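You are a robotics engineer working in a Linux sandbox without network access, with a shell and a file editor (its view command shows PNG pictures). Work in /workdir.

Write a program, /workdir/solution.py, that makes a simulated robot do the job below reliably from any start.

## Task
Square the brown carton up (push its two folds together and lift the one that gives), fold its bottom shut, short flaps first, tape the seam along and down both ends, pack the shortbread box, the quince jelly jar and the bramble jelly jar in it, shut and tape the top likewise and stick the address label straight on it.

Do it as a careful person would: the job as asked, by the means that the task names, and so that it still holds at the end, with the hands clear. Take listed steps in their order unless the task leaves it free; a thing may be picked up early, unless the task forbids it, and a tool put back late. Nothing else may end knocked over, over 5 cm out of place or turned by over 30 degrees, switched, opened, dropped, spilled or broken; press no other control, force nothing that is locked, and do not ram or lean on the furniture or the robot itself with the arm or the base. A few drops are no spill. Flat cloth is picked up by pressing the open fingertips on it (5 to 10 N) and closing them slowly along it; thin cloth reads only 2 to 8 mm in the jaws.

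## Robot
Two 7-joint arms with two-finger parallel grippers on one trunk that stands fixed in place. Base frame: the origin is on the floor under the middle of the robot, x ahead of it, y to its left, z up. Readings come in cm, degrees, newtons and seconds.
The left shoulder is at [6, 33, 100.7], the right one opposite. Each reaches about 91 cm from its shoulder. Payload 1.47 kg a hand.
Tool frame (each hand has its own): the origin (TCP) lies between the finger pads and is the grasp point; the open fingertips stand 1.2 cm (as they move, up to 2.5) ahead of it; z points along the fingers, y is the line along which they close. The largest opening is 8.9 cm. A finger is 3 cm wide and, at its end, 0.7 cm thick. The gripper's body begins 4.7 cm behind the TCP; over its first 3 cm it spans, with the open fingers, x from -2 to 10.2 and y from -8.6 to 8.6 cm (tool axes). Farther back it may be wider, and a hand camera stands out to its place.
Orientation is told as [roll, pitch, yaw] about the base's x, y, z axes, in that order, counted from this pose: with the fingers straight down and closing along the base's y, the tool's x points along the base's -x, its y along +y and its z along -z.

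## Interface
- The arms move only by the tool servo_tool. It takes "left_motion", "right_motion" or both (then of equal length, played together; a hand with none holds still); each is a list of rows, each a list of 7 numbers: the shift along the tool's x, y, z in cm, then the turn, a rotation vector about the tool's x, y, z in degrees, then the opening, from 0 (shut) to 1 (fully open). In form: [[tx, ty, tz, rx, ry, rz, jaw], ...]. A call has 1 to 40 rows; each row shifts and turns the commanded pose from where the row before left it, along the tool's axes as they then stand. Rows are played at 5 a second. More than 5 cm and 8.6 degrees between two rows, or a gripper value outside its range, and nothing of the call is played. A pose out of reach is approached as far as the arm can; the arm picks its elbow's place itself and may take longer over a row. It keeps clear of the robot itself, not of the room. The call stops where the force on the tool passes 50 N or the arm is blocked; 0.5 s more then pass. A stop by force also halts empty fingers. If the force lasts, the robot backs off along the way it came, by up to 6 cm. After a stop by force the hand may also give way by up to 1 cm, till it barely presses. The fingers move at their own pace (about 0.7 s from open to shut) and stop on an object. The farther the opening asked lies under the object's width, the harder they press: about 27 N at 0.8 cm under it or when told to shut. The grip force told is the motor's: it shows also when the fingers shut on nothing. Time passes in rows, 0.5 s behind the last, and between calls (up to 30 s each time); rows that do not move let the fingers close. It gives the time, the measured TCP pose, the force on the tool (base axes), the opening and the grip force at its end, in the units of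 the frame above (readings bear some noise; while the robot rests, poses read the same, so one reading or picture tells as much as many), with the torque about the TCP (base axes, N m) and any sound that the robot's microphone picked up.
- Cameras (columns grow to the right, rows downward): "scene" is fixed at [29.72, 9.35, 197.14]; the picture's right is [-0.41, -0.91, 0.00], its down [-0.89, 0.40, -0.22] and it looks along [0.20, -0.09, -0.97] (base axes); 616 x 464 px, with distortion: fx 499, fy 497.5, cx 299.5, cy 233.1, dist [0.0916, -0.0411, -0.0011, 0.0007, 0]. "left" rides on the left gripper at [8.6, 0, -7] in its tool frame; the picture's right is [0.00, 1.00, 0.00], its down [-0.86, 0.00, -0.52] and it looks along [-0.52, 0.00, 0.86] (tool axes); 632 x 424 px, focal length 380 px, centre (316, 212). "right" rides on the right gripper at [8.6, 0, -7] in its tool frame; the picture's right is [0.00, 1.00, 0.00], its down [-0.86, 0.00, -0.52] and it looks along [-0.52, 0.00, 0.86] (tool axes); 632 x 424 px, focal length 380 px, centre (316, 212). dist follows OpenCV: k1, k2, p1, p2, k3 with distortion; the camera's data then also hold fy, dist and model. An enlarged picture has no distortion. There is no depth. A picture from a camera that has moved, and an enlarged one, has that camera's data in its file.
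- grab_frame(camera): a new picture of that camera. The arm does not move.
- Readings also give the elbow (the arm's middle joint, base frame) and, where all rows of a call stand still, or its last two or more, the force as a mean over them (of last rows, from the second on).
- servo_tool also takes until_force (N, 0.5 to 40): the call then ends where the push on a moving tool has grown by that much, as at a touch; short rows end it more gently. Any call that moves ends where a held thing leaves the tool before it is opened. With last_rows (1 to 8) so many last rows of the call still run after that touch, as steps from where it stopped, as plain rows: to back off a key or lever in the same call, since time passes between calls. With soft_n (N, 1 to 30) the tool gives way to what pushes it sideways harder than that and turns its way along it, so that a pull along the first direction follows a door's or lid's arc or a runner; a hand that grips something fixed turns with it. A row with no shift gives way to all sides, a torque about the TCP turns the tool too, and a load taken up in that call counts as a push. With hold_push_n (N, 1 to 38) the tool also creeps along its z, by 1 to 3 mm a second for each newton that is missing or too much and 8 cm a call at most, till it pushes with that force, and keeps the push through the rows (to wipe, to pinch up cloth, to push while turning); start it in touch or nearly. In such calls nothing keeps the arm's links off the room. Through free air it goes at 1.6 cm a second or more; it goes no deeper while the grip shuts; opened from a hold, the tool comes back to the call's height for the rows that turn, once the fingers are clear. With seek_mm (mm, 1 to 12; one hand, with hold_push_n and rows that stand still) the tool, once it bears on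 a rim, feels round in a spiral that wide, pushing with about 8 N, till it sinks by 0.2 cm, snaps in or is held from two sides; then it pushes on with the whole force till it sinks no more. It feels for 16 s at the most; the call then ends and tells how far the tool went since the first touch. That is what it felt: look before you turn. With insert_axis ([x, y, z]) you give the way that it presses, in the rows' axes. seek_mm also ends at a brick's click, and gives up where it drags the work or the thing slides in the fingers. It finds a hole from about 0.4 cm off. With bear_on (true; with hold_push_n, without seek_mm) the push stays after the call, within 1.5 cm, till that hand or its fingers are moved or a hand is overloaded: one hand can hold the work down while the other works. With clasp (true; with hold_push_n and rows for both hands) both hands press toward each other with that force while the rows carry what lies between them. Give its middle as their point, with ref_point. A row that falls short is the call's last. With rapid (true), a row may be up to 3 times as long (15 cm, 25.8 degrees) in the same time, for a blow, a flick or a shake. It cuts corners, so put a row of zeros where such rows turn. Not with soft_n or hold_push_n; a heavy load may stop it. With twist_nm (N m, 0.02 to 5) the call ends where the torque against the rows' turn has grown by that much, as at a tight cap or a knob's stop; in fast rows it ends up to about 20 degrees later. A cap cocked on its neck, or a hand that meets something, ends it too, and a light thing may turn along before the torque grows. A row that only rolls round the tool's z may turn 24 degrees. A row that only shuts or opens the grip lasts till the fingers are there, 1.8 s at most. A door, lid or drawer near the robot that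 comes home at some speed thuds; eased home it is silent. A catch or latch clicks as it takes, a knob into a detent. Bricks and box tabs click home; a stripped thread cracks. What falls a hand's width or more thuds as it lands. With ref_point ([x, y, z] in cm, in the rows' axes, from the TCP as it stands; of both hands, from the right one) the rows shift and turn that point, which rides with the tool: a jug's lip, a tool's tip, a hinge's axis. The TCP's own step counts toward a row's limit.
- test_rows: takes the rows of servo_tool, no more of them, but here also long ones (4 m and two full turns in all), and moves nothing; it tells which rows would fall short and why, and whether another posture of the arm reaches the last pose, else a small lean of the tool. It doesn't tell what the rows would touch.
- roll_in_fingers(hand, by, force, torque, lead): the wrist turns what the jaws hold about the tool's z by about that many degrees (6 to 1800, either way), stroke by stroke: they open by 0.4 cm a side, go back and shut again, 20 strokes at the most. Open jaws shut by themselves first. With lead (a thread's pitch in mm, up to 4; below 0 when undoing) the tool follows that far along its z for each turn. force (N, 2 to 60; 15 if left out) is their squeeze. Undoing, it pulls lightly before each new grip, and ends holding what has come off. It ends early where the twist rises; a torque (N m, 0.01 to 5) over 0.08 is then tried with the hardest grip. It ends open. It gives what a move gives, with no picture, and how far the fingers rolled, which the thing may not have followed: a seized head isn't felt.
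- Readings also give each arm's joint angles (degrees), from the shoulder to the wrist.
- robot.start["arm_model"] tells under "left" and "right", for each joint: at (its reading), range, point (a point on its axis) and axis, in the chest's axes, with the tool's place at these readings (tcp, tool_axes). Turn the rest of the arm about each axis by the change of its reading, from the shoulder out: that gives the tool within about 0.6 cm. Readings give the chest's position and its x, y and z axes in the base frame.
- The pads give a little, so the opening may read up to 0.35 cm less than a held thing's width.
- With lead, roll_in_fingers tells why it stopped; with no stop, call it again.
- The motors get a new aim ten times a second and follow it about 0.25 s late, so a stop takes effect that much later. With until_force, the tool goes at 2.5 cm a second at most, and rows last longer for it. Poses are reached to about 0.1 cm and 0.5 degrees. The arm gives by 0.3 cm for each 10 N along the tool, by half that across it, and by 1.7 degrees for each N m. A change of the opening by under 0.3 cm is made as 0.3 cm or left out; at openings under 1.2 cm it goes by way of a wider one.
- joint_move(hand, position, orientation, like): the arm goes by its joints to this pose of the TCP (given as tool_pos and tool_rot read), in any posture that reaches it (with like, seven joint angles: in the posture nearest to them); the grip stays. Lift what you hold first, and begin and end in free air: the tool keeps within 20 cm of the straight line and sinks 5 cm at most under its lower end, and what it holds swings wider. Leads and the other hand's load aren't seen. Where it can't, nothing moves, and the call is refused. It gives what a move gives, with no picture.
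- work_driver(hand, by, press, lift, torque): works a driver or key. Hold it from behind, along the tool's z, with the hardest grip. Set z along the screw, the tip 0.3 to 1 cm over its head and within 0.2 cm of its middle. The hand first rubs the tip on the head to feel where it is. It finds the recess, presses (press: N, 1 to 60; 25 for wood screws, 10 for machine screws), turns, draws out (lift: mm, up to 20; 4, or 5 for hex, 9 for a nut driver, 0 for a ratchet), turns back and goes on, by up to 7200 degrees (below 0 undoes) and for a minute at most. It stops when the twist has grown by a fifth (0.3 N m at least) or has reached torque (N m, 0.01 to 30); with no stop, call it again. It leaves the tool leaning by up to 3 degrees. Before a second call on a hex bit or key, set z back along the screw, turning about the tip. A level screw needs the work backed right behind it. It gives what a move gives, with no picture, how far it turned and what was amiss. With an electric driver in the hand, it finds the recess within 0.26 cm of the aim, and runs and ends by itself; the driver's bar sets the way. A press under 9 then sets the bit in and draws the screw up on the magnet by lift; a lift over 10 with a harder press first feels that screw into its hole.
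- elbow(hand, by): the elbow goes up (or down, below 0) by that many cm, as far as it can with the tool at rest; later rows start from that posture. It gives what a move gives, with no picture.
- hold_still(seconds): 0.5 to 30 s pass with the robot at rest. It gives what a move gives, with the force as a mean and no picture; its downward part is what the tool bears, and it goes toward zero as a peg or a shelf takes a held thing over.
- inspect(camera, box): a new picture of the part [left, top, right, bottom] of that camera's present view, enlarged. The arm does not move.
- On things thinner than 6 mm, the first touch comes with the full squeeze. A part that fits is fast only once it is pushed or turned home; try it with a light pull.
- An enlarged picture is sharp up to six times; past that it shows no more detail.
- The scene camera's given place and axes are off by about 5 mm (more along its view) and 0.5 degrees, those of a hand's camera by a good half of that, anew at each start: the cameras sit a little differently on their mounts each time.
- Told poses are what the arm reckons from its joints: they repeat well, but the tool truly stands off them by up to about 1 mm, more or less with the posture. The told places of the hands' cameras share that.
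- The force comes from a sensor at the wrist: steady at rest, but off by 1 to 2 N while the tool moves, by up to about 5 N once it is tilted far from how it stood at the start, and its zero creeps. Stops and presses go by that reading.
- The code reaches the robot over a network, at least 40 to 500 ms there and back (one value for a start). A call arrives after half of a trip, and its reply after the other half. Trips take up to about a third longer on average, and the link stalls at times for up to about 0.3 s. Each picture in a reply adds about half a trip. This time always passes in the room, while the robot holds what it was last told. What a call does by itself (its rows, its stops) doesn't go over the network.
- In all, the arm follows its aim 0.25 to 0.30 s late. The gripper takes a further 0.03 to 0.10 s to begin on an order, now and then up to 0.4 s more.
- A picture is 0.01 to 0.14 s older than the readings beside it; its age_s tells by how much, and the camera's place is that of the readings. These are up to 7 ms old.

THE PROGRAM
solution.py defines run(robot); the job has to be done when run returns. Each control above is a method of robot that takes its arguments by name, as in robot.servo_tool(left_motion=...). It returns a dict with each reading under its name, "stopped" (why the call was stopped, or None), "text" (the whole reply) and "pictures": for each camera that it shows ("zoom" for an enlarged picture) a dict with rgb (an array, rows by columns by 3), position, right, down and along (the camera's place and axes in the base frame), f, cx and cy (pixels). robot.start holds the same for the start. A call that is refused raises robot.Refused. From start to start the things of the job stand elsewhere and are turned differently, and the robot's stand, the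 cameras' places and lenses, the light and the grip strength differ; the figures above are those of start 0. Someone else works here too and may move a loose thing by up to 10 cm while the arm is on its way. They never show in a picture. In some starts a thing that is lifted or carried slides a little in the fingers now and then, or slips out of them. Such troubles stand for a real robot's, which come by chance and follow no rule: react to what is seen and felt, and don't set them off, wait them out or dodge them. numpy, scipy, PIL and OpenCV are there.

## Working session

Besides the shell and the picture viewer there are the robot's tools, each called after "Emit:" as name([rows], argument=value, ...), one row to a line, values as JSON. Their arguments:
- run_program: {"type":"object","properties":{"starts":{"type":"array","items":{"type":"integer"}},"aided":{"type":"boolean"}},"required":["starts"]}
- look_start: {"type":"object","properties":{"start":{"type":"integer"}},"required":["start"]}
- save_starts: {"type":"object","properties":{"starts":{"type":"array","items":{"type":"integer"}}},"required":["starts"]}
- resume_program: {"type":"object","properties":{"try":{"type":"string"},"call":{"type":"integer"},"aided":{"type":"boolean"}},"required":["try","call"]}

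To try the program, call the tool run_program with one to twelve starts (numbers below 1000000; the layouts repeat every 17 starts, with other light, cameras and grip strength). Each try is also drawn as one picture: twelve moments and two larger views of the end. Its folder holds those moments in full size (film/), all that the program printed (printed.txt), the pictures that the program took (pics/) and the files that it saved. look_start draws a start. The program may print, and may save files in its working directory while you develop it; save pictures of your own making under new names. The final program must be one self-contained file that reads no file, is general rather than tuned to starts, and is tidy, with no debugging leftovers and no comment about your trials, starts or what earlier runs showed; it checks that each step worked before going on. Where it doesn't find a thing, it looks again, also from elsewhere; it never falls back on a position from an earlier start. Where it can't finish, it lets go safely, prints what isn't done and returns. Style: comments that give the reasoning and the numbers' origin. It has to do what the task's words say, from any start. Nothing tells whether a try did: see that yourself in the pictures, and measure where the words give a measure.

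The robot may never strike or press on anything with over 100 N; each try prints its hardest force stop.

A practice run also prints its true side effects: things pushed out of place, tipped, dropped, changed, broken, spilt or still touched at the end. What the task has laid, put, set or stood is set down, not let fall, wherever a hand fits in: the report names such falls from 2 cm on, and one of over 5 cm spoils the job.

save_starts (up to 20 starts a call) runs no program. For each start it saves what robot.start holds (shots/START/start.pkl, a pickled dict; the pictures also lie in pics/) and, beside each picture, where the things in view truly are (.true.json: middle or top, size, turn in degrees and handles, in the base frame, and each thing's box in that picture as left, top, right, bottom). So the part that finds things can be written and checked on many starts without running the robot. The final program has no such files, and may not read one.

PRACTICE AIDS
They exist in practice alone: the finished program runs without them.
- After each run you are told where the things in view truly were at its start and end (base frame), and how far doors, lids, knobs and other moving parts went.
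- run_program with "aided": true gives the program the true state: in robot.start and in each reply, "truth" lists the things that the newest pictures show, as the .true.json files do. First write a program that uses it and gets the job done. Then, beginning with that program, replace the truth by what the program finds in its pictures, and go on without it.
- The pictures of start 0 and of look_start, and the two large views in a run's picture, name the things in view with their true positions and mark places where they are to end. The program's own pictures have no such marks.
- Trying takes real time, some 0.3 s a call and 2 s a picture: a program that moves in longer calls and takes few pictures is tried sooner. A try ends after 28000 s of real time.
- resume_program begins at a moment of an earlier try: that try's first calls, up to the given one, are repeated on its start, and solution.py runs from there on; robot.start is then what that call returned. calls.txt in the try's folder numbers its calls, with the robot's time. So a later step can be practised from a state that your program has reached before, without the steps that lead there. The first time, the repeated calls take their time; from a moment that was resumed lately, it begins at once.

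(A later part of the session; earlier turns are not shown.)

```bash
cd /workdir; ls; wc -l src/*; src/lg 078 650 668 | cut -c1-260 | head -50
```

```text
__pycache__
dev
pics
runs
shots
solution.py
src
start0
tmp
   86 src/dbg.py
    5 src/lg
   15 src/mk
   80 src/p0_head.py
  303 src/p1_see.py
  209 src/p2_move.py
 1068 src/p3_job.py
    8 src/x1.py
   17 src/x2.py
    8 src/x3.py
   20 src/x4.py
 1819 total
650 [1237] take_label:1509 R 54.2,-36.4,97.7 F 0,-0,-1 w8.9
651 [1239] take_label:1509 R 54.2,-36.4,97.7 F 0,-0,-1 w2.2
652 [1240] take_label:1510 R 54.2,-36.4,85.7 F -0,-1,-1 w2.2
653 [1244] take_label:1511 R 60.1,-37.5,82.7 F -0,-0,-1 w2.2
654 [1245] take_label:1512 R 60.2,-37.5,82.9 F 0,-2,2 w0.0
655 [1248] take_label:1514 R 60.2,-37.5,100.7 F -0,-1,-1 w0.0
   HELD 656 address label [-0.2, 0.8, 5.5] tilt 31 [65.0, -38.1, 98.1] -100.0
657 [1251] lay_label:1535 R 52.6,-21.2,101.2 F -0,-1,-1 w0.0
659 [1253] lay_label:1536 L 59.4,12.2,104.0 F -0,-0,0 w8.9
660 [1256] lay_label:1539 R 58.6,-0.9,93.0 F 0,-2,-1 w0.0
662 PIC v662_left lay_label:1540
   FIT card lv4.9 [90, 90, 90] -> [61.63, 4.38] -90.2 [91.0, 88.0, 90.0, 90.0, 90.0, 90.0, 90.0, 90.0, 90.0] m0.93
   FIT white lv16.0 [16.0, 35.0] -> [58.39, 3.93] 89.7 [16.2, 36.2] m0.50
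!!  Setback the label is not in the fingers ['achieve:784', 'action:1594', 'lay_label:1551']
663 [1259] withdraw:816 R 58.6,-4.6,102.2 F -0,-1,-0 w0.0
664 [1262] withdraw:821 L 55.0,31.1,106.0 F 0,0,0 w8.9
665 REFUSED joint_move ['withdraw:821', 'wd:1712'] it found no way there; nothing moved
666 REFUSED joint_move ['see_carton:738', 'see:1701'] it found no way there; nothing moved
   TRUE [67.9, 4.5, 78.7] -90.0 90 bbf=90 btf=90 bw=90 fbf=90 ftf=90 lbf=90 ltf=90 lw=90 rtf=90 rw=90
!!  Setback the right arm finds no way: it found no way there; nothing moved ['see_carton:738', 'look:701', 'ready:592', 'travel:583']
667 REFUSED joint_move ['withdraw:821', 'wd:1712'] it found no way there; nothing moved
668 REFUSED joint_move ['see_carton:738', 'see:1701'] it found no way there; nothing moved
!!  Setback the right arm finds no way: it found no way there; nothing moved ['see_carton:738', 'look:701', 'ready:592', 'travel:583']
```

```bash
cd /workdir; cat src/p3_job.py | sed -n 1,420p
```

```text
# ---------------------------------------------------------------- the job

TABLE_HEIGHT = 74.0  # a standard bench; the first touch makes it exact
WORK_X = 61.5  # the carton is well on the table here, and both arms reach all its sides
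CROSSWISE = -90  # the carton's yaw when its length runs from left to right
GOOD_MATCH = 0.72  # a true fit gives over 0.85, one on another thing under 0.6

# width is where the fingers grip, radius covers the footprint, lean is how far the hand leans
# on it, and slot is its place in the carton: along, across, and the hand's yaw to the carton.
Good = namedtuple("Good", "name shape width height radius lean slot")
GOODS = (Good("shortbread box", SHORTBREAD, 5.0, 4.5, 6.0, 0, (3.3, 0.0, 180)),
         Good("quince jelly jar", QUINCE, 4.5, 6.0, 2.6, 8, (-3.3, 2.95, 180)),
         Good("bramble jelly jar", BRAMBLE, 4.5, 6.0, 2.6, 8, (-3.3, -2.95, 0)))
UPRIGHT_REACH = 69.5  # from the shoulder, with the fingers straight down and the elbow still bent

# The gun is held from above near the front of its handle, as close to its centre of weight as
# the fingers get. The lower edge of its nose and the roller's axle are given in the tool's frame.
GUN_LENGTH = 24.5  # from the middle of the handle to the nose
NOSE, TAIL, ROLLER, ROLLER_RADIUS = vec(-21.7, 0, 3.1), 8.7, vec(-20.5, -3.17, 0.2), 1.2
PINCHED = 3.2  # from the label's middle to the fingertips
TAPE_DOWN = 4.2  # how far the tape goes down the ends: nearly half the wall


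def carton_axes(yaw):
    """Along the carton, to the robot's right, and across it, away from the robot."""
    return heading(yaw), heading(yaw + 90)


def flap_stances(foot):
    """The upright carton from open to shut. A flap springs back by nearly half of its fold."""
    return [standing(foot, *flaps) for flaps in ((0, 0, 0), (50, 0, 0), (86, 50, 0), (86, 50, 50))]


def clasp(middle, yaw, gap, pitch, toe):
    """Both hands with their fingertips gap outside the short walls, toed in toward middle.

    Two spread fingertips a side hold the carton against turning between them.
    """
    along, across = carton_axes(yaw)
    poses = {}
    for hand, out, lift, inward in zip(HANDS, (-along, along), np.broadcast_to(pitch, 2), np.broadcast_to(toe, 2)):
        forward = across * sind(lift) - UP * cosd(lift)
        axes = frame(forward * cosd(inward) - out * sind(inward), out)
        poses[hand] = tips_at(middle + out * (END + gap) + axes[:, 0] * HALF_FINGER, axes, 0.4)
    return poses


def on_nose(nose, yaw, pitch):
    """The right hand's pose with the gun's nose there, pointing along yaw and down by pitch."""
    axes = frame(-UP * cosd(pitch) - heading(yaw) * sind(pitch), UP * sind(pitch) - heading(yaw) * cosd(pitch))
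    return Pose(nose - axes @ NOSE, axes, 0.6)


def gun_way(gun, home):
    """The right hand's poses from the lying gun till it hangs nose down, and its joints at the first.

    The gun is nose heavy and may swivel in the fingers, so its nose stays close over the table
    until it is upright. It is turned half round, which unwinds the last joint: steeply, to keep
    the handle off the carton, and a little to the left of its home, to keep the roll off the label.
    """
    nose = gun.at + heading(gun.yaw) * GUN_LENGTH
    end = vec(58, home.at[1] + 4.5, gun.at[2] + 3.5)
    outward = bearing(end - SHOULDER["right"])
    spin = wrap(bearing(gun.at - SHOULDER["right"]) - gun.yaw - 179) - 1
    way = [on_nose(nose, gun.yaw, 0)]
    way += [within_reach("right", on_nose(nose + UP * 0.4, gun.yaw + spin * pitch / 600, pitch))
            for pitch in (2, 12, 24, 35)]
    nose = (way[-1].at + way[-1].axes @ NOSE) * vec(1, 1, 0) + UP * end[2]
    spin += wrap(outward + 180 - gun.yaw - spin)
    stations = [(nose + (end - nose) * s, gun.yaw + spin * s, 36 + 21 * sind(gun.yaw + spin * s) ** 2)
                for s in np.linspace(0.12, 1, 9)]
    stations += [(end + vec(x, 0, z), outward + 180, pitch) for x, z, pitch in ((5, 0, 63), (11, 0, 90), (11, 7, 90))]
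    way += [within_reach("right", on_nose(*station)) for station in stations]
    return way, (outward, 20, 0, 80, 0, 80, np.clip(spin, -165, 165))


def pinch(middle, yaw, tilt, jaw=0):
    """The right hand, tilted down, with its fingertips at the near end of a label that lies there."""
    along = heading(yaw)
    return tips_at(middle - along * PINCHED, frame(along * cosd(tilt) - UP * sind(tilt), np.cross(along, UP)), jaw)


def together(stations):
    return {hand: [poses[hand] for poses in stations] for hand in HANDS}


class Job:
    def __init__(self, robot):
        self.robot = robot
        self.arms = Arms(robot)
        self.table = TABLE_HEIGHT
        self.mounts = {hand: np.zeros(6) for hand in HANDS}
        self.views = []  # the newest pictures of the carton, while it has not been touched since
        self.carton = self.gun = self.gun_home = self.label = None
        self.goods = {}
        self.free = None  # the plan's cells where the table is bare
        self.put_back = None  # takes what a hand carries back to where it came from

    # ------------------------------------------------------------ looking

    def picture(self, hand):
        return View(self.robot.grab_frame(camera=hand)["pictures"][hand], self.mounts[hand])

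    def look(self, **poses):
        """A picture from each of these poses; the hands then go back to their starting posture."""
        views = []
        for hand, pose in poses.items():
            self.arms.ready("right" if hand == "left" else "left")
            self.arms.travel(hand, pose)
            views.append(self.picture(hand))
        self.arms.ready(hand)
        return views

    def stand_aside(self, hand, room=36):
        side = 1 if hand == "left" else -1
        y = side * max(side * self.carton.at[1] + room, 30)
        self.arms.travel(hand, Pose(vec(48, y, self.table + 37), rpy(0, 10, 180)))

    def overview(self, y):
        """High over the table's front edge: the picture takes in a strip 80 cm wide."""
        return camera_at(vec(48, y, self.table + 50), vec(60, y, self.table))

    def search(self, shape, name, hand, views=(), **limits):
        """Finds a thing anywhere on the table, with further overviews if the given ones fail."""
        side = 1 if hand == "left" else -1
        for y in (None, 30, 55, 8, 42):
            if y is not None:
                views = self.look(**{hand: self.overview(side * y)})
            if views:
                found = find(views, shape, self.table, vec(WORK_X, views[0].eye[1]), **limits)
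                if found.match > GOOD_MATCH:
                    return found
        raise Failed(f"the {name} is not to be seen")

    def carton_view(self, hand):
        """From the front and the side, so that the upright corners stand against the table."""
        x, y = min(self.carton.at[0], 66), self.carton.at[1]
        side = 1 if hand == "left" else -1
        return camera_at(vec(x - 17, y + 17 * side, self.table + 46), vec(x - 3, y + 2 * side, self.table + 6))

    def see_carton(self, *shapes):
        """Finds the carton in whichever of these stances fits best, and returns that one's number."""
        for again in (False, True):
            if again or not self.views:
                self.views = self.look(**{hand: self.carton_view(hand) for hand in HANDS})
            fits = [find(self.views, shape, self.table, self.carton.at, CROSSWISE, 30, 80) for shape in shapes]
            best = int(np.argmax([found.match for found in fits]))
            moved = flat_distance(fits[best].at, self.carton.at)
            if fits[best].match > GOOD_MATCH / 2:
                self.carton = fits[best]
            if fits[best].match > GOOD_MATCH and (again or moved < 12):
                return best
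        raise Failed("the carton does not stand as it should")

    def survey(self):
        for hand in sorted(HANDS, key=lambda h: flat_distance(self.arms.aim[h].at, READY[h]), reverse=True):
            self.arms.ready(hand)
        views = self.look(left=self.overview(28), right=self.overview(-30))
        self.free = sum(view.plan(view.masks["table"], self.table) for view in views) > 0.5
        self.carton = self.search(FLAT, "flat carton", "left", views, yaw=CROSSWISE, yaw_range=80)
        for good in GOODS:
            self.goods[good] = self.search(good.shape, good.name, "left", views[:1])
        self.gun = self.search(GUN, "tape gun", "right", views[1:])
        self.label = self.search(LABEL, "label", "right", views[1:])

    def feel_table(self):
        """Touches the table's top on the clear spot nearest to the middle of the work."""
        room = cv2.distanceTransform(self.free.astype(np.uint8), cv2.DIST_L2, 5) * PLAN_STEP
        far = np.hypot(PLAN_X[:, None] - 58, PLAN_Y[None] - self.gun.at[1] - 6)
        i, j = np.unravel_index(np.argmin(far + 1000 * (room < 3)), far.shape)
        hand = "left" if PLAN_Y[j] > 0 else "right"
        down = tips_at(vec(PLAN_X[i], PLAN_Y[j], self.table), rpy(0, 0, 180), 0)
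        self.arms.travel(hand, shifted(down, UP * 18))
        self.arms.go(hand, shifted(down, UP * 4))
        if not self.arms.go(hand, shifted(down, -UP * 2), step=0.3, touch=3):
            raise Setback("the table is not where it was seen")
        felt = self.arms.measured(hand).at[2] - down.at[2]
        self.arms.shift(hand, UP * 18)
        self.arms.ready(hand)
        self.table += felt

    # ------------------------------------------------------------ trying and checking

    def achieve(self, done, action, tries=3):
        """Repeats an action until a look shows that it has worked."""
        trouble = "it did not come out right"
        for _ in range(tries):
            if self.attempt(done):
                return
            try:
                action()
            except Setback as setback:
                trouble = str(setback)
                self.withdraw()
            self.views = []
        if not self.attempt(done):
            raise Failed(trouble)

    def attempt(self, action, tries=3):
        """Repeats an action that checks itself."""
        for _ in range(tries):
            try:
                return action()
            except Setback as setback:
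                trouble = str(setback)
                self.views = []
                self.withdraw()
        raise Failed(trouble)

    def withdraw(self):
        """Brings both hands clear and empty. What one of them still carries goes back to its place."""
        arms = self.arms
        for hand in sorted(HANDS, key=lambda h: h == arms.carrying):
            for let_go in (self.put_back, self.put_back, self.put_down):
                if hand == arms.carrying:
                    with contextlib.suppress(Setback):
                        let_go()
            with contextlib.suppress(Setback):  # the other hand may still come clear
                here = arms.measured(hand)
                if here.at[2] < self.table + 26:
                    back = shifted(here, UP * 1.5 - here.axes[:, 2] * 4)
                    high = shifted(back, UP * max(0, self.table + 28 - back.at[2]))
                    arms.go(hand, within_reach(hand, back), within_reach(hand, high), step=2)
                if arms.carrying:
                    self.stand_aside(hand, 50)
        for hand in HANDS:
            with contextlib.suppress(Setback):
                arms.ready(hand)

    def put_down(self):
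        """The last resort: lowers what is carried until it rests on whatever is below, and lets go."""
        arms, hand = self.arms, self.arms.carrying
        arms.shift(hand, UP * (self.table + 2.5 - arms.aim[hand].at[2]), step=0.5, touch=3)
        arms.carrying = None
        arms.grip(hand, 1)

    # ------------------------------------------------------------ making room

    def work_y(self, beside_gun):
        """So far left of the gun's handle, but no farther right than the left arm reaches."""
        return max(self.gun.at[1] + beside_gun, -5)

    def in_the_way(self, x, y, radius):
        """Whether the flat carton, or the left hand at the carton's end, will pass over this spot.

        The hand and its camera stand out 28 cm from the carton's middle when it clasps.
        """
        hand = (x - radius < WORK_X + 5) & (y - radius < self.work_y(31) + 28)
        card = (x - radius < WORK_X + 12) & (y - radius < self.work_y(32.5) + 13)
        return hand | card

    def extra_lean(self, good, at):
        """Leaning the hand brings the wrist nearer to the shoulder, for things beyond upright reach."""
        beyond = flat_distance(at, SHOULDER["left"]) - UPRIGHT_REACH
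        return max(0, math.degrees(math.asin(np.clip(beyond / WRIST, -1, 0.7))) - good.lean)

    def needs_parking(self, good):
        found = self.goods[good]
        ends = [0] if good.shape.period == 0 else [-3.5, 3.5]  # the box counts as two discs
        discs = [found.at + heading(found.yaw) * end for end in ends]
        return self.extra_lean(good, found.at) > 1 or any(self.in_the_way(x, y, 2.8) for x, y, _ in discs)

    def parking_spot(self, good):
        """The nearest clear spot out of the way, and the height at which the good can get there."""
        x, y = np.meshgrid(PLAN_X, PLAN_Y, indexing="ij")
        start = self.goods[good].at
        room = cv2.distanceTransform(self.free.astype(np.uint8), cv2.DIST_L2, 5) * PLAN_STEP
        reach = np.hypot(x - SHOULDER["left"][0], y - SHOULDER["left"][1])
        usable = (room > good.radius + 2) & (reach < UPRIGHT_REACH - 1) & ~self.in_the_way(x, y, good.radius + 0.7)
        length = np.maximum(np.hypot(x - start[0], y - start[1]), 0.1)
        crossed = np.zeros_like(usable)
        for other, found in self.goods.items():
            if other is not good:
                dx, dy = found.at[:2] - start[:2]
                usable &= np.hypot(x - found.at[0], y - found.at[1]) > good.radius + other.radius + 3
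                share = np.clip(((x - start[0]) * dx + (y - start[1]) * dy) / length ** 2, 0, 1)
                crossed |= (np.hypot((x - start[0]) * share - dx, (y - start[1]) * share - dy)
                            < good.radius + other.radius + 1.5)
        if not usable.any():
            raise Failed(f"there is no room to put the {good.name} aside")
        best = np.unravel_index(np.argmin(np.where(usable, length + 10 * crossed, np.inf)), x.shape)
        return vec(x[best], y[best], self.table), 8 if crossed[best] else 2

    def mark_free(self, good):
        at = self.goods[good].at
        self.free |= (np.hypot(PLAN_X[:, None] - at[0], PLAN_Y[None] - at[1]) < good.radius + 3) & (
            PLAN_X[:, None] > PLAN_X[self.free.sum(1) > 40][0])

    def make_room(self):
        for good in sorted(GOODS, key=lambda g: -self.goods[g].at[1]):
            self.achieve(lambda: not self.needs_parking(good), lambda: self.park(good))

    def park(self, good):
        start = self.pick(good)
        self.mark_free(good)
        spot, lift = self.parking_spot(good)
        end = start._replace(at=vec(*spot[:2], start.at[2]))
        self.arms.go("left", within_reach("left", shifted(start, UP * lift)), shifted(end, UP * lift), step=2)
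        self.set_down(good, end)
        self.goods[good] = self.goods[good]._replace(at=spot)
        self.hover(good)
        self.arms.go("left", within_reach("left", shifted(self.arms.aim["left"], UP * 8)))

    # ------------------------------------------------------------ handling the goods

    def grasp_pose(self, good):
        """The left hand's pose on the good, and its axes once the good hangs square in the jaws."""
        found = self.goods[good]
        outward = bearing(found.at - SHOULDER["left"])
        if good.shape.period:
            yaw = outward + wrap(found.yaw - outward, 180)
        else:
            def clear(yaw):  # the open fingers stand 3.5 to 4.7 cm from the jar's axis
                fingers = [found.at + heading(yaw + 90) * side for side in (-4.1, 4.1)]
                return min([4.5] + [flat_distance(f, o.at) for f in fingers for g, o in self.goods.items() if g is not good])
            yaw = max((outward + d for d in (0, 25, -25, 50, -50, 75)), key=clear)
        extra = self.extra_lean(good, found.at)
        axes = turn(np.cross(heading(outward), UP), extra) @ rpy(0, good.lean, 180 + yaw)
        at = vec(*found.at[:2], self.table + good.height + 0.6)  # high, to keep the hand above the flaps
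        return Pose(at, axes, (good.width + 2.6) / STROKE), rpy(0, good.lean + extra * cosd(yaw - outward), 180 + yaw)

    def hover(self, good):
        """Brings the left hand over the good and finds it from there, until it stays where it was seen."""
        for _ in range(4):
            grasp, _ = self.grasp_pose(good)
            above = shifted(grasp, -grasp.axes[:, 2] * 9, 1)
            here = self.arms.aim["left"]
            if flat_distance(here.at, above.at) > 5 or np.trace(here.axes.T @ above.axes) < 2:  # turned by 60
                self.arms.go("left", within_reach("left", shifted(here, UP * max(0, self.table + 24 - here.at[2]))))
                self.arms.travel("left", above._replace(at=vec(*above.at[:2], self.table + 26)))
            self.arms.go("left", within_reach("left", above))
            before = self.goods[good]
            found = find([self.picture("left")], good.shape, self.table, before.at, radius=14)
            if found.match < GOOD_MATCH:
                self.arms.go("left", within_reach("left", shifted(above, UP * 10)))
                self.goods[good] = self.search(good.shape, good.name, "left")
                continue
            self.goods[good] = found
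            if flat_distance(found.at, before.at) < 2 and abs(wrap(found.yaw - before.yaw, 180)) < 30:
                return
        raise Setback(f"the {good.name} does not stay in its place")

    def pick(self, good):
        """Grips the good. Returns the hand's pose there, turned so that the good hangs upright."""
        self.hover(good)
        grasp, axes = self.grasp_pose(good)
        self.arms.go("left", shifted(grasp, -grasp.axes[:, 2] * 7))
        self.arms.approach(left=[grasp], step=1)
        self.arms.grip("left", (good.width - 1.2) / STROKE)
        if abs(self.arms.width("left") - good.width) > 0.7:
            self.arms.grip("left", 1)
            raise Setback(f"the fingers missed the {good.name}")
        self.arms.carrying = "left"
        start = Pose(grasp.at, axes)

        def put_back():
            here, high = self.arms.aim["left"], self.table + 26
            way = shifted(here, UP * max(0, high - here.at[2])), shifted(start, UP * (high - start.at[2])), shifted(start, UP * 2)
            self.arms.go("left", *[within_reach("left", pose) for pose in way], step=3)
            self.set_down(good, start)
        self.put_back = put_back
        return start

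    def set_down(self, good, pose, rise=9):
        """Lowers the good until it stands, lets go and lifts the hand."""
        self.arms.go("left", shifted(pose, -UP * 0.8), step=0.3, touch=3)
        self.arms.carrying = None
        self.arms.grip("left", (good.width + 1) / STROKE)
        self.arms.go("left", within_reach("left", shifted(self.arms.aim["left"], UP * rise)), step=2)

    def slot(self, good):
        along, across = carton_axes(self.carton.yaw)
        return self.carton.at + along * good.slot[0] + across * good.slot[1] + UP * 2 * BOARD

    def is_packed(self, good):
        """Whether the good's colour shows in the carton's mouth, on a patch of 3 square cm at least."""
        view, = self.look(left=camera_at(self.carton.at + vec(-4, 2, 44), self.carton.at))
        mouth = block((0, 0, 2 * SHUT_END), (LENGTH, WIDTH, 0)) @ turn(UP, self.carton.yaw).T + self.carton.at
        pixels = np.sum(silhouette(view.size, [view.project(mouth)]) & view.masks[good.shape.colour])
        return pixels * (40 / view.focal) ** 2 > 3

    def pack(self, good):
        """Lowers the good into its slot.

        The hand is nearly as wide as the carton is long, so the slots lie near the middle. Its
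        camera stays outside the nearest long flap, and its lean keeps its body inside that flap.
        """
        arms = self.arms
        self.see_carton(standing(SHUT_END))
        if good not in self.goods:
            self.goods[good] = self.search(good.shape, good.name, "left")
        if self.extra_lean(good, self.goods[good].at) > 1:
            self.park(good)
        start = self.pick(good)
        first, last = bearing(start.axes[:, 0]) + 180, self.carton.yaw + 90 + good.slot[2]
        end = Pose(self.slot(good) + UP * (start.at[2] - self.table), rpy(0, good.lean, last))
        clear = UP * (SHUT_END + OPEN_END + 2)  # over the standing flaps
        inward = (self.carton.at - self.slot(good)) * vec(0.5, 0.5, 0)
        between = Pose((start.at + end.at) / 2 + clear, rpy(0, good.lean, (first + last) / 2))
        way = shifted(start, UP * 3), shifted(start, clear), between, shifted(end, clear + inward)
        arms.go("left", *[within_reach("left", pose) for pose in way], step=3, swing=7)
        for nudge in (0, 0.5, -0.5):  # the carton's width is the tight measure
            target = shifted(end, carton_axes(self.carton.yaw)[1] * nudge)
            arms.go("left", shifted(target, UP * 11 + inward), shifted(target, UP * 8), shifted(target, UP * 1.2),
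                    step=1, touch=5)
            if arms.aim["left"].at[2] < target.at[2] + 2:
                self.set_down(good, target, rise=20)
                del self.goods[good]
                return
            arms.shift("left", UP * 4, step=2)
        arms.go("left", shifted(end, clear + inward), between, step=3)
        raise Setback(f"the {good.name} does not go into its place")

    # ------------------------------------------------------------ squaring the carton

    def flat_is_placed(self):
        self.see_carton(FLAT)
        goal = vec(WORK_X, self.work_y(32.5))
        return flat_distance(self.carton.at, goal) < 1.5 and abs(self.carton.yaw - CROSSWISE) < 7
```

```bash
cd /workdir; cat src/p3_job.py | sed -n 420,760p
```

```text
        return flat_distance(self.carton.at, goal) < 1.5 and abs(self.carton.yaw - CROSSWISE) < 7

    def place_flat(self):
        """Slides the flat carton, under the fingertips of both hands, to where they reach its folds."""
        arms, yaw = self.arms, self.carton.yaw
        start = self.carton.at + heading(yaw) * WIDTH / 2
        end = vec(WORK_X, self.work_y(32.5) - WIDTH / 2, self.table)

        def station(share, up):
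            """The hands lean toward their shoulders, for reach."""
            poses = {}
            for hand, side in zip(HANDS, (-10, 10)):
                point = start + (end - start) * share + heading(yaw + (CROSSWISE - yaw) * share) * side
                outward = heading(bearing(start - SHOULDER[hand]))
                axes = frame(outward * sind(25) - UP * cosd(25), outward)
                poses[hand] = tips_at(point + UP * (2 * BOARD + up) + axes[:, 0] * HALF_FINGER, axes, 0)
            return poses
        arms.move(**together([station(0, 18), station(0, 9)]))
        arms.approach(**together([station(0, 1)]), step=1)
        depth = {hand: arms.press(hand, UP, 8, arms.force(hand)) - 1 for hand in HANDS}
        way = together([station(share, 0) for share in np.linspace(0, 1, 5)])
        arms.move(**{hand: [shifted(pose, -UP * depth[hand]) for pose in way[hand]] for hand in HANDS}, step=2)
        arms.move(**together([station(1, 16)]))

    def calibrate(self):
        """Sees the flat carton from three sides with each camera, and corrects the cameras' mounts."""
        middle = self.carton.at + heading(self.carton.yaw) * WIDTH / 2
        views = list(self.views)
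        for back, aside, height, spin in ((9, 22, 42, 75), (12, 14, 40, -25)):
            views += self.look(**{hand: camera_at(middle + vec(-back, aside * side, height), middle + vec(-1, 4 * side, 0),
                                                  heading(-spin * side)) for hand, side in zip(HANDS, (1, -1))})
        found = fit(views, FLAT, self.table, vec(*self.carton.at[:2], self.carton.yaw), list(self.mounts.values()))
        if found.match < GOOD_MATCH:  # the carton has been moved meanwhile
            for mount in self.mounts.values():
                mount[:] = 0
            raise Setback("the pictures of the flat carton do not agree")
        self.carton = found

    def square(self):
        """Pushes the two folds together and lifts the right one, which gives.

        The left fingertips brace the left fold. The creases spring back by 45 degrees, so the
        right hand leans the carton on, past square, as far as the creases go.
        """
        arms, origin = self.arms, self.carton.at
        along, across = carton_axes(self.carton.yaw)
        give = 0.103  # cm that each arm yields sideways to one newton, at this reach
        first, left_fold = self.carton.form[0], -LENGTH / 2
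        slide = 10 if first < 10 else 0  # it is let slide to the right, to keep the left hand off the goods

        def brace(s, tilt=6, z=0.0):
            axes = frame(along * sind(tilt) - UP * cosd(tilt), -along)
            corner = origin + along * s + UP * (z + 2 * HALF_FINGER * sind(tilt) - 0.05)
            return tips_at(corner + axes[:, 0] * HALF_FINGER, axes, 0.5)

        def lifter(s, z, tilt=13, gap=6):
            """The right hand with the pad of its outer finger at s and z."""
            axes = frame(-along * sind(tilt) - UP * cosd(tilt), across)
            pad = origin + along * s + UP * z
            return tips_at(pad - (along * cosd(tilt) - UP * sind(tilt)) * gap / 2, axes, gap / STROKE)

        def astride(skew, slid, push, down, tilt, gap=3.5):
            """The right hand astride the lifted fold: one fingertip on each wall."""
            r = WIDTH - gap * sind(tilt) / sind(skew) * min(1, (skew - 16) / 45)
            return lifter(slid + LENGTH / 2 + r * cosd(skew) + BOARD * sind(skew) - push,
                          2 * BOARD + r * sind(skew) - down, tilt, gap)

        def station(skew, slack=0.0, up=0.0):
            """Both hands at that skew. The push that it takes falls as the walls rise."""
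            force, slid, tilt, gap = (np.interp(skew, (25, 35, 45, 65, 85), column) for column in (
                (17, 12, 10, 8, 6), vec(0, 0.1, 0.3, 0.7, 1) * slide, (14, 18, 22, 28, 30), (6, 5.5, 5, 4, 3.5)))
            push = -slack or force * give
            lean = max(6, skew - 64)  # the brace leans away from the rising wall
            rise = 2 * HALF_FINGER * sind(lean) * cosd(skew) / sind(skew) if skew > 60 else 0
            return {"left": brace(slid + left_fold + push + rise - 0.3 * sind(skew), lean, up),
                    "right": astride(skew, slid, push, -up, tilt, gap)}

        def flat_station(angle, push, up=0.0):
            return {"left": brace(left_fold + push, z=up),
                    "right": lifter(LENGTH / 2 + WIDTH * cosd(angle) - push, 2 * BOARD + WIDTH * sind(angle) + up)}

        if first < 10:
            arms.move(**together([flat_station(0, -1, up) for up in (16, 9)]))
            arms.approach(**together([flat_station(0, -1, 1.2)]), step=1)
            arms.move(**together([flat_station(0, -1, 0.05)]), step=0.6)
            push = 26 * give  # the pad has to carry the fold by friction alone at first
            arms.move(**together([flat_station(0, push)]), step=0.6)
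            arms.move(**together([flat_station(angle, push) for angle in (8, 16)]), step=0.5)
        else:  # an earlier attempt has left it half open
            arms.move(**together([station(first, 2, up) for up in (18, 9)]))
            arms.approach(**together([station(first, 2, 1.2)]), step=1)
            arms.move(**together([station(first, 1.5, 0.05)]), step=0.6)
        # The jaws lag behind the arms, so each stretch is a call of its own.
        for stretch in ((25, 35, 45, 55, 65), (75, 85, 92)):
            if stretch[-1] > first:
                arms.move(**together([station(skew) for skew in stretch if skew > first]), step=1.2)
        # From here the right hand alone holds the carton, by pressing it onto the table.
        arms.go("right", astride(92, slide, 0.6, 1.3, 30), step=0.6)
        arms.go("left", brace(slide - 11.8, 28), brace(slide - 14, 28, 3), brace(slide - 17, 10, 20), step=2)
        arms.go("left", Pose(vec(45, origin[1] + 24, self.table + 28), rpy(0, 0, 180)))
        for last in (107, 122, 137):
            arms.go("right", *[astride(a, slide, 0.5, np.interp(a, (92, 115, 148), (1.3, 0.7, 0.4)), min(30, 90 - a / 2))
                               for a in (last - 10, last - 5, last)], step=1)
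        arms.go("right", *[astride(a, slide, 0, 0, min(30, 90 - a / 2)) for a in (128, 117, 105, 92)],
                astride(88, slide, -2, -4, 30), astride(88, slide, -4, -12, 20), step=1.5)
        self.carton = self.carton._replace(at=origin + along * slide)

    # ------------------------------------------------------------ turning and moving the carton

    def tumble(self, goal, ahead, below):
        """Clasps the short walls and turns the carton's near side up.

        ahead and below are how far it reaches from the walls' middle, away from the robot and down.
        """
        arms, yaw = self.arms, self.carton.yaw
        along, across = carton_axes(yaw)
        offset, toe, pitch, squeeze = 1.5, 45, 65, 0.9  # the offset keeps the hands clear of the table
        start = self.carton.at + UP * (below + offset) - across * offset
        if below == SIDE:  # on its side it may still lean
            start += along * (below + offset) * cosd(self.carton.form[0])
        end = vec(*goal, self.table + ahead + offset - 0.1)
        arms.move(**together([clasp(start + UP * 16 - across * 3, yaw, 4, 30, toe), clasp(start + UP * 8, yaw, 3, pitch, toe)]))
        arms.approach(**together([clasp(start, yaw, 2, pitch, toe)]), step=1)
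        self.squeeze(clasp(start, yaw, -squeeze, pitch, toe))
        stations = []
        for s in np.linspace(0, 1, 7):  # the lowest corner stays 1.2 cm above the table
            height = self.table + (below + offset) * cosd(90 * s) + (ahead + offset) * sind(90 * s) + 1.2
            stations.append(clasp(vec(*(start + (end - start) * s)[:2], height), yaw + (CROSSWISE - yaw) * s,
                                  -squeeze, pitch - 90 * s, toe))
        self.carton = self.carton._replace(at=vec(*goal, self.table))
        arms.move(**together(stations + [clasp(end, CROSSWISE, -squeeze, pitch - 90, toe)]), step=1.5)
        arms.move(**together([clasp(end, CROSSWISE, 1, pitch - 90, toe)]), step=0.7)
        arms.move(**together([clasp(end, CROSSWISE, 3, pitch - 90, toe), clasp(end + UP * 16, CROSSWISE, 5, 0, toe)]))

    def squeeze(self, poses):
        """Closes the clasp, and checks that both hands feel the carton between them."""
        arms = self.arms
        before = {hand: arms.force(hand) for hand in HANDS}
        arms.move(**together([poses]), step=0.8)
        apart = unit(poses["left"].at - poses["right"].at)
        felt = [(arms.force(hand) - before[hand]) @ apart * side for hand, side in zip(HANDS, (1, -1))]
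        if not 2 < np.mean(felt) < 22:
            arms.move(**{hand: [shifted(poses[hand], apart * side * 4)] for hand, side in zip(HANDS, (1, -1))}, step=1)
            raise Setback("the hands did not get hold of the carton")

    def turn_over(self, before, after, ahead, below):
        def goal():
            return WORK_X + 1, self.work_y(31)  # it settles a little toward the robot
        self.achieve(lambda: self.see_carton(before, after) == 1, lambda: self.tumble(goal(), ahead, below))

    def bring(self, stances, y, yaw):
        """Has the carton, which is in one of these upright stances, stand at that place and yaw."""
        goal = vec(WORK_X, y, self.table)

        def there():
            self.see_carton(*stances)
            return flat_distance(self.carton.at, goal) < 2.5 and abs(self.carton.yaw - yaw) < 5
        self.achieve(there, lambda: self.carry(goal, yaw, stances[0].level + 0.8))

    def carry(self, goal, yaw, height):
        arms, start, first = self.arms, self.carton.at + UP * height, self.carton.yaw
        end, squeeze = goal + UP * height, 0.7

        def station(middle, yaw, gap):  # these leans suit both arms at any yaw that is needed
            return clasp(middle, yaw, gap, (15, 50), (40, 35))
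        arms.move(**together([station(start + UP * 18, first, 4), station(start + UP * 10, first, 3)]))
        arms.approach(**together([station(start + UP * 3, first, 2.5), station(start, first, 1.5)]), step=1)
        self.squeeze(station(start, first, -squeeze))
        self.carton = self.carton._replace(at=goal)
        arms.move(**together([station(start + (end - start) * s + UP, first + (yaw - first) * s, -squeeze)
                              for s in np.linspace(0, 1, 6)] + [station(end - UP * 0.1, yaw, -squeeze)]), step=1.5)
        arms.move(**together([station(end, yaw, 1)]), step=0.7)
        arms.move(**together([station(end, yaw, 2.5), station(end + UP * 18, yaw, 4)]))

    # ------------------------------------------------------------ folding the flaps

    def at_mouth(self, foot):
        """Gives points by their place outward from the middle, across and up from the short flaps' creases."""
        along, across = carton_axes(self.carton.yaw)
        middle = self.carton.at + UP * (foot + SHORT_WALL / 2)
        outward = {"left": -along, "right": along}
        return outward, across, lambda hand, out, x, z: middle + outward[hand] * out + across * x + UP * z

    def fold_short_flaps(self, foot):
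        """Pushes both short flaps in, past level, which takes most of the spring out of their creases."""
        outward, across, point = self.at_mouth(foot)

        def poke(angle, r, up=0.0):
            """Both hands' shut fingertips on the flaps at that angle, r from the creases."""
            off = BOARD + 0.65 * abs(cosd(angle + 20))  # the board, and half the fingertips
            s, z = LENGTH / 2 - r * sind(angle) + off * cosd(angle), r * cosd(angle) + off * sind(angle) + up
            return {hand: tips_at(point(hand, s, 0, z), frame(-UP * cosd(20) - out * sind(20), across), 0)
                    for hand, out in outward.items()}
        self.arms.move(**together([poke(-30, 6, 12), poke(-30, 6, 6)]))
        self.arms.approach(**together([poke(-25, 6)]), step=1)
        # The fingertips slide toward the creases, so that their friction holds the carton down.
        self.arms.move(**together([poke(angle, r) for angle, r in ((-5, 5.5), (15, 4.9), (30, 4.5), (45, 4.2), (60, 4.0),
                                                                   (80, 3.9), (100, 3.9), (110, 3.9))]), step=0.8)
        self.arms.move(**together([poke(110, 3.9, 6), poke(-20, 6, 6), poke(-30, 6, 12)]), step=1.5)

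    def fold_long_flaps(self, foot):
        """Folds the far and then the near long flap over the short ones.

        A long flap jams on a short one that has sprung up. So each hand comes in from its end
        with the jaws spread, holds its short flap down with one finger, and closes the other
        finger over the long flap. The two hands' sideways pushes cancel.
        """
        arms = self.arms
        outward, across, point = self.at_mouth(foot)

        def span(hand, near, far, down):
            """The hand with the lower inner corners of its fingertips at near and far."""
            under = np.cross(unit(far - near), outward[hand])
            under *= -np.sign(under[2])
            axes = frame(under * cosd(66) - outward[hand] * sind(66), under)  # flatter, the camera meets the wall
            jaw = min(1, np.linalg.norm(far - near) / STROKE)
            return tips_at((near + far) / 2 - axes[:, 0] * HALF_FINGER - UP * down, axes, jaw)

        def on_flap(angle, r):
            """Across and up, for a point outside the far flap, r from its crease."""
            return (WIDTH / 2 - r * sind(angle) + BOARD * cosd(angle), 0.4 + r * cosd(angle) + BOARD * sind(angle))

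        def spread(hand, out, z, down=0.0, roll=8):
            near = point(hand, out, -1.1, z)
            return span(hand, near, near + (across * cosd(roll) + UP * sind(roll)) * STROKE, down)

        def far_flap(hand, angle, r, z=-0.4, down=1.5):
            return span(hand, point(hand, 8.5, -1.1, z), point(hand, 8.5, *on_flap(angle, r)), down)

        def near_flap(hand, angle, r, down=2.0, out=8, room=0):
            x, z = on_flap(angle, r)
            return span(hand, point(hand, out, -x - room, z), point(hand, out, 1.3 - room, 0.85), down)

        def both(pose, *stations):
            return {hand: [pose(hand, *station) for station in stations] for hand in HANDS}

        arms.move(**both(spread, (17, 12), (16, 6)))
        arms.approach(**both(spread, (15, 2.6), (8.5, 2.6)), step=1)
        arms.move(**both(spread, (8.5, -0.4, 1.5, 12)), step=0.8)
        # The jaws lag behind the arms, so each stretch is a call of its own.
        for stretch in ([(-15, 2.3), (0, 2.5), (15, 3.0), (30, 3.4)], [(45, 3.6), (60, 3.5)],
                        [(75, 3.4), (88, 3.4)], [(90, 3.4, 1.6, 1)]):
            arms.move(**both(far_flap, *stretch), step=0.5, swing=3)
        for hand in HANDS:  # one hand at a time changes its hold; the other keeps the far flap down
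            here = arms.aim[hand]
            arms.go(hand, shifted(here, UP * 2.5), shifted(here, UP * 2.5 + outward[hand] * 6))
            arms.go(hand, *[near_flap(hand, -25, 2.4, -1, 14, 1.5)] * 3)
            arms.go(hand, near_flap(hand, -25, 2.4, -1, 8, 1.5), step=2)
            arms.go(hand, near_flap(hand, -25, 2.4, -0.5), near_flap(hand, -22, 2.4), step=0.5)
        for stretch in ([(0, 3.2), (15, 3.9), (30, 4.3)], [(45, 4.3), (60, 4.0)], [(75, 3.6), (90, 3.3)]):
            arms.move(**both(near_flap, *stretch), step=0.5, swing=3)
        arms.move(**{hand: [shifted(arms.aim[hand], UP * z + outward[hand] * s) for z, s in ((3, 0), (5, 1), (7, 7), (16, 9))]
                     for hand in HANDS}, step=1.5)

    def flaps_in(self, foot):
        """Whether the near, right, far and left flap are folded in, by the outline that agrees best."""
        self.see_carton(*flap_stances(foot))
        seen = self.carton

        def match(flap, angle):
            form = seen.form.copy()
            form[flap] = angle
            return agreement(self.views, standing(foot), placed(standing(foot), self.table, *seen.at[:2], seen.yaw, *form))
        return [max((-10, 0, 10, 35, 50, 70, 90), key=lambda angle: match(flap, angle)) > 30 for flap in (1, 2, 3, 4)]

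    def fold_shut(self, foot):
        def in_place(fold):
            self.bring(flap_stances(foot), self.work_y(31), CROSSWISE)
            fold(foot)
        self.achieve(lambda: all(self.flaps_in(foot)[1::2]), lambda: in_place(self.fold_short_flaps))
        self.achieve(lambda: all(self.flaps_in(foot)), lambda: in_place(self.fold_long_flaps))

    # ------------------------------------------------------------ the tape gun

    def find_gun(self):
        """Brings the right hand over the gun and finds it from there, until it stays where it was seen."""
        for _ in range(4):
            before = self.gun
            way, joints = gun_way(before, before)
            self.arms.travel("right", shifted(way[0], UP * 20 + way[0].axes[:, 0] * 4, 1), joints)
            found = find([self.picture("right")], GUN, self.table, before.at, before.yaw, 14, 40)
            self.gun = found if found.match > GOOD_MATCH else self.search(GUN, "tape gun", "right")
            if self.gun is found and flat_distance(found.at, before.at) < 2 and abs(wrap(found.yaw - before.yaw)) < 10:
                return
        raise Setback("the tape gun does not stay in its place")

    def pick_gun(self):
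        """Takes the gun up till it hangs nose down. Returns its roller's place in the tool's frame."""
        arms = self.arms
        self.find_gun()
        self.gun_home = self.gun_home or self.gun
        way = gun_way(self.gun, self.gun_home)[0]
        grasp, lean = leant("right", way[0])
        arms.go("right", within_reach("right", shifted(grasp, -grasp.axes[:, 2] * 7)))
        arms.approach(right=[grasp], step=1)
        arms.grip("right", 0)
        if abs(arms.width("right") - 2.0) > 0.6:
            arms.grip("right", 0.6)
            raise Setback("the fingers missed the gun's handle")
        arms.carrying, self.put_back = "right", self.return_gun
        gripped, _ = self.see_handle()
        arms.go("right", *way[1:], step=3)
        width, tail = self.see_handle()
        if lean > 1 or abs(width / gripped - 1) > 0.08:
            raise Setback("the tape gun sits askew in the fingers")
        return ROLLER - X * (TAIL - tail)

    def see_handle(self):
        """The held handle's width in the picture, which grows by 2.5 percent for each degree that
        the gun swivels, and the place of its tail along the tool's x, which shows a slide."""
        view = self.picture("right")
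        _, patches = cv2.connectedComponents(view.masks["red"].astype(np.uint8))
        widths = (view.masks["red"] & (patches == patches[int(view.centre[1]), int(view.centre[0])])).sum(1)
        top = np.argmax(widths > 30)
        ray = CAMERA_AXES[2] + CAMERA_AXES[1] * (top - view.centre[1]) / view.focal
        tail = (CAMERA_AT + ray * (1.2 - CAMERA_AT[2]) / ray[2])[0]  # the handle's lower edge is 1.2 ahead of the TCP
        return max(1, widths[110:130].mean()), tail if top else TAIL

    def return_gun(self):
        """Lays the gun down where it was first taken up, from wherever the hand is."""
        arms, here = self.arms, self.arms.aim["right"]
        way = gun_way(self.gun_home, self.gun_home)[0]
        if flat_distance(here.at, way[-1].at) > 15 and here.axes[2, 2] > -0.5:  # it is at the carton
            high = max(here.at[2], self.table + 42)
            arms.go("right", *[pose._replace(at=vec(*pose.at[:2], high)) for pose in (here, way[-1])], swing=6)
        else:
            way = way[:1 + np.argmax([np.trace(pose.axes.T @ here.axes) + 1e-3 * k for k, pose in enumerate(way)])]
        arms.go("right", *way[:0:-1], step=3)
        arms.go("right", shifted(way[0], -UP * 0.5), step=0.3, touch=5)
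        arms.carrying = None
        arms.grip("right", 0.6)
        arms.shift("right", UP * 22)
        arms.ready("right")
        self.gun = self.gun_home

    def run_tape(self, foot, roller):
        """Rolls the tape up the right end, along the seam and down the left end, and cuts it.

        The tape takes where the roller presses with over 4 N. The left hand holds the carton all
        the while: ahead of the roller at first, then behind it.
        """
```

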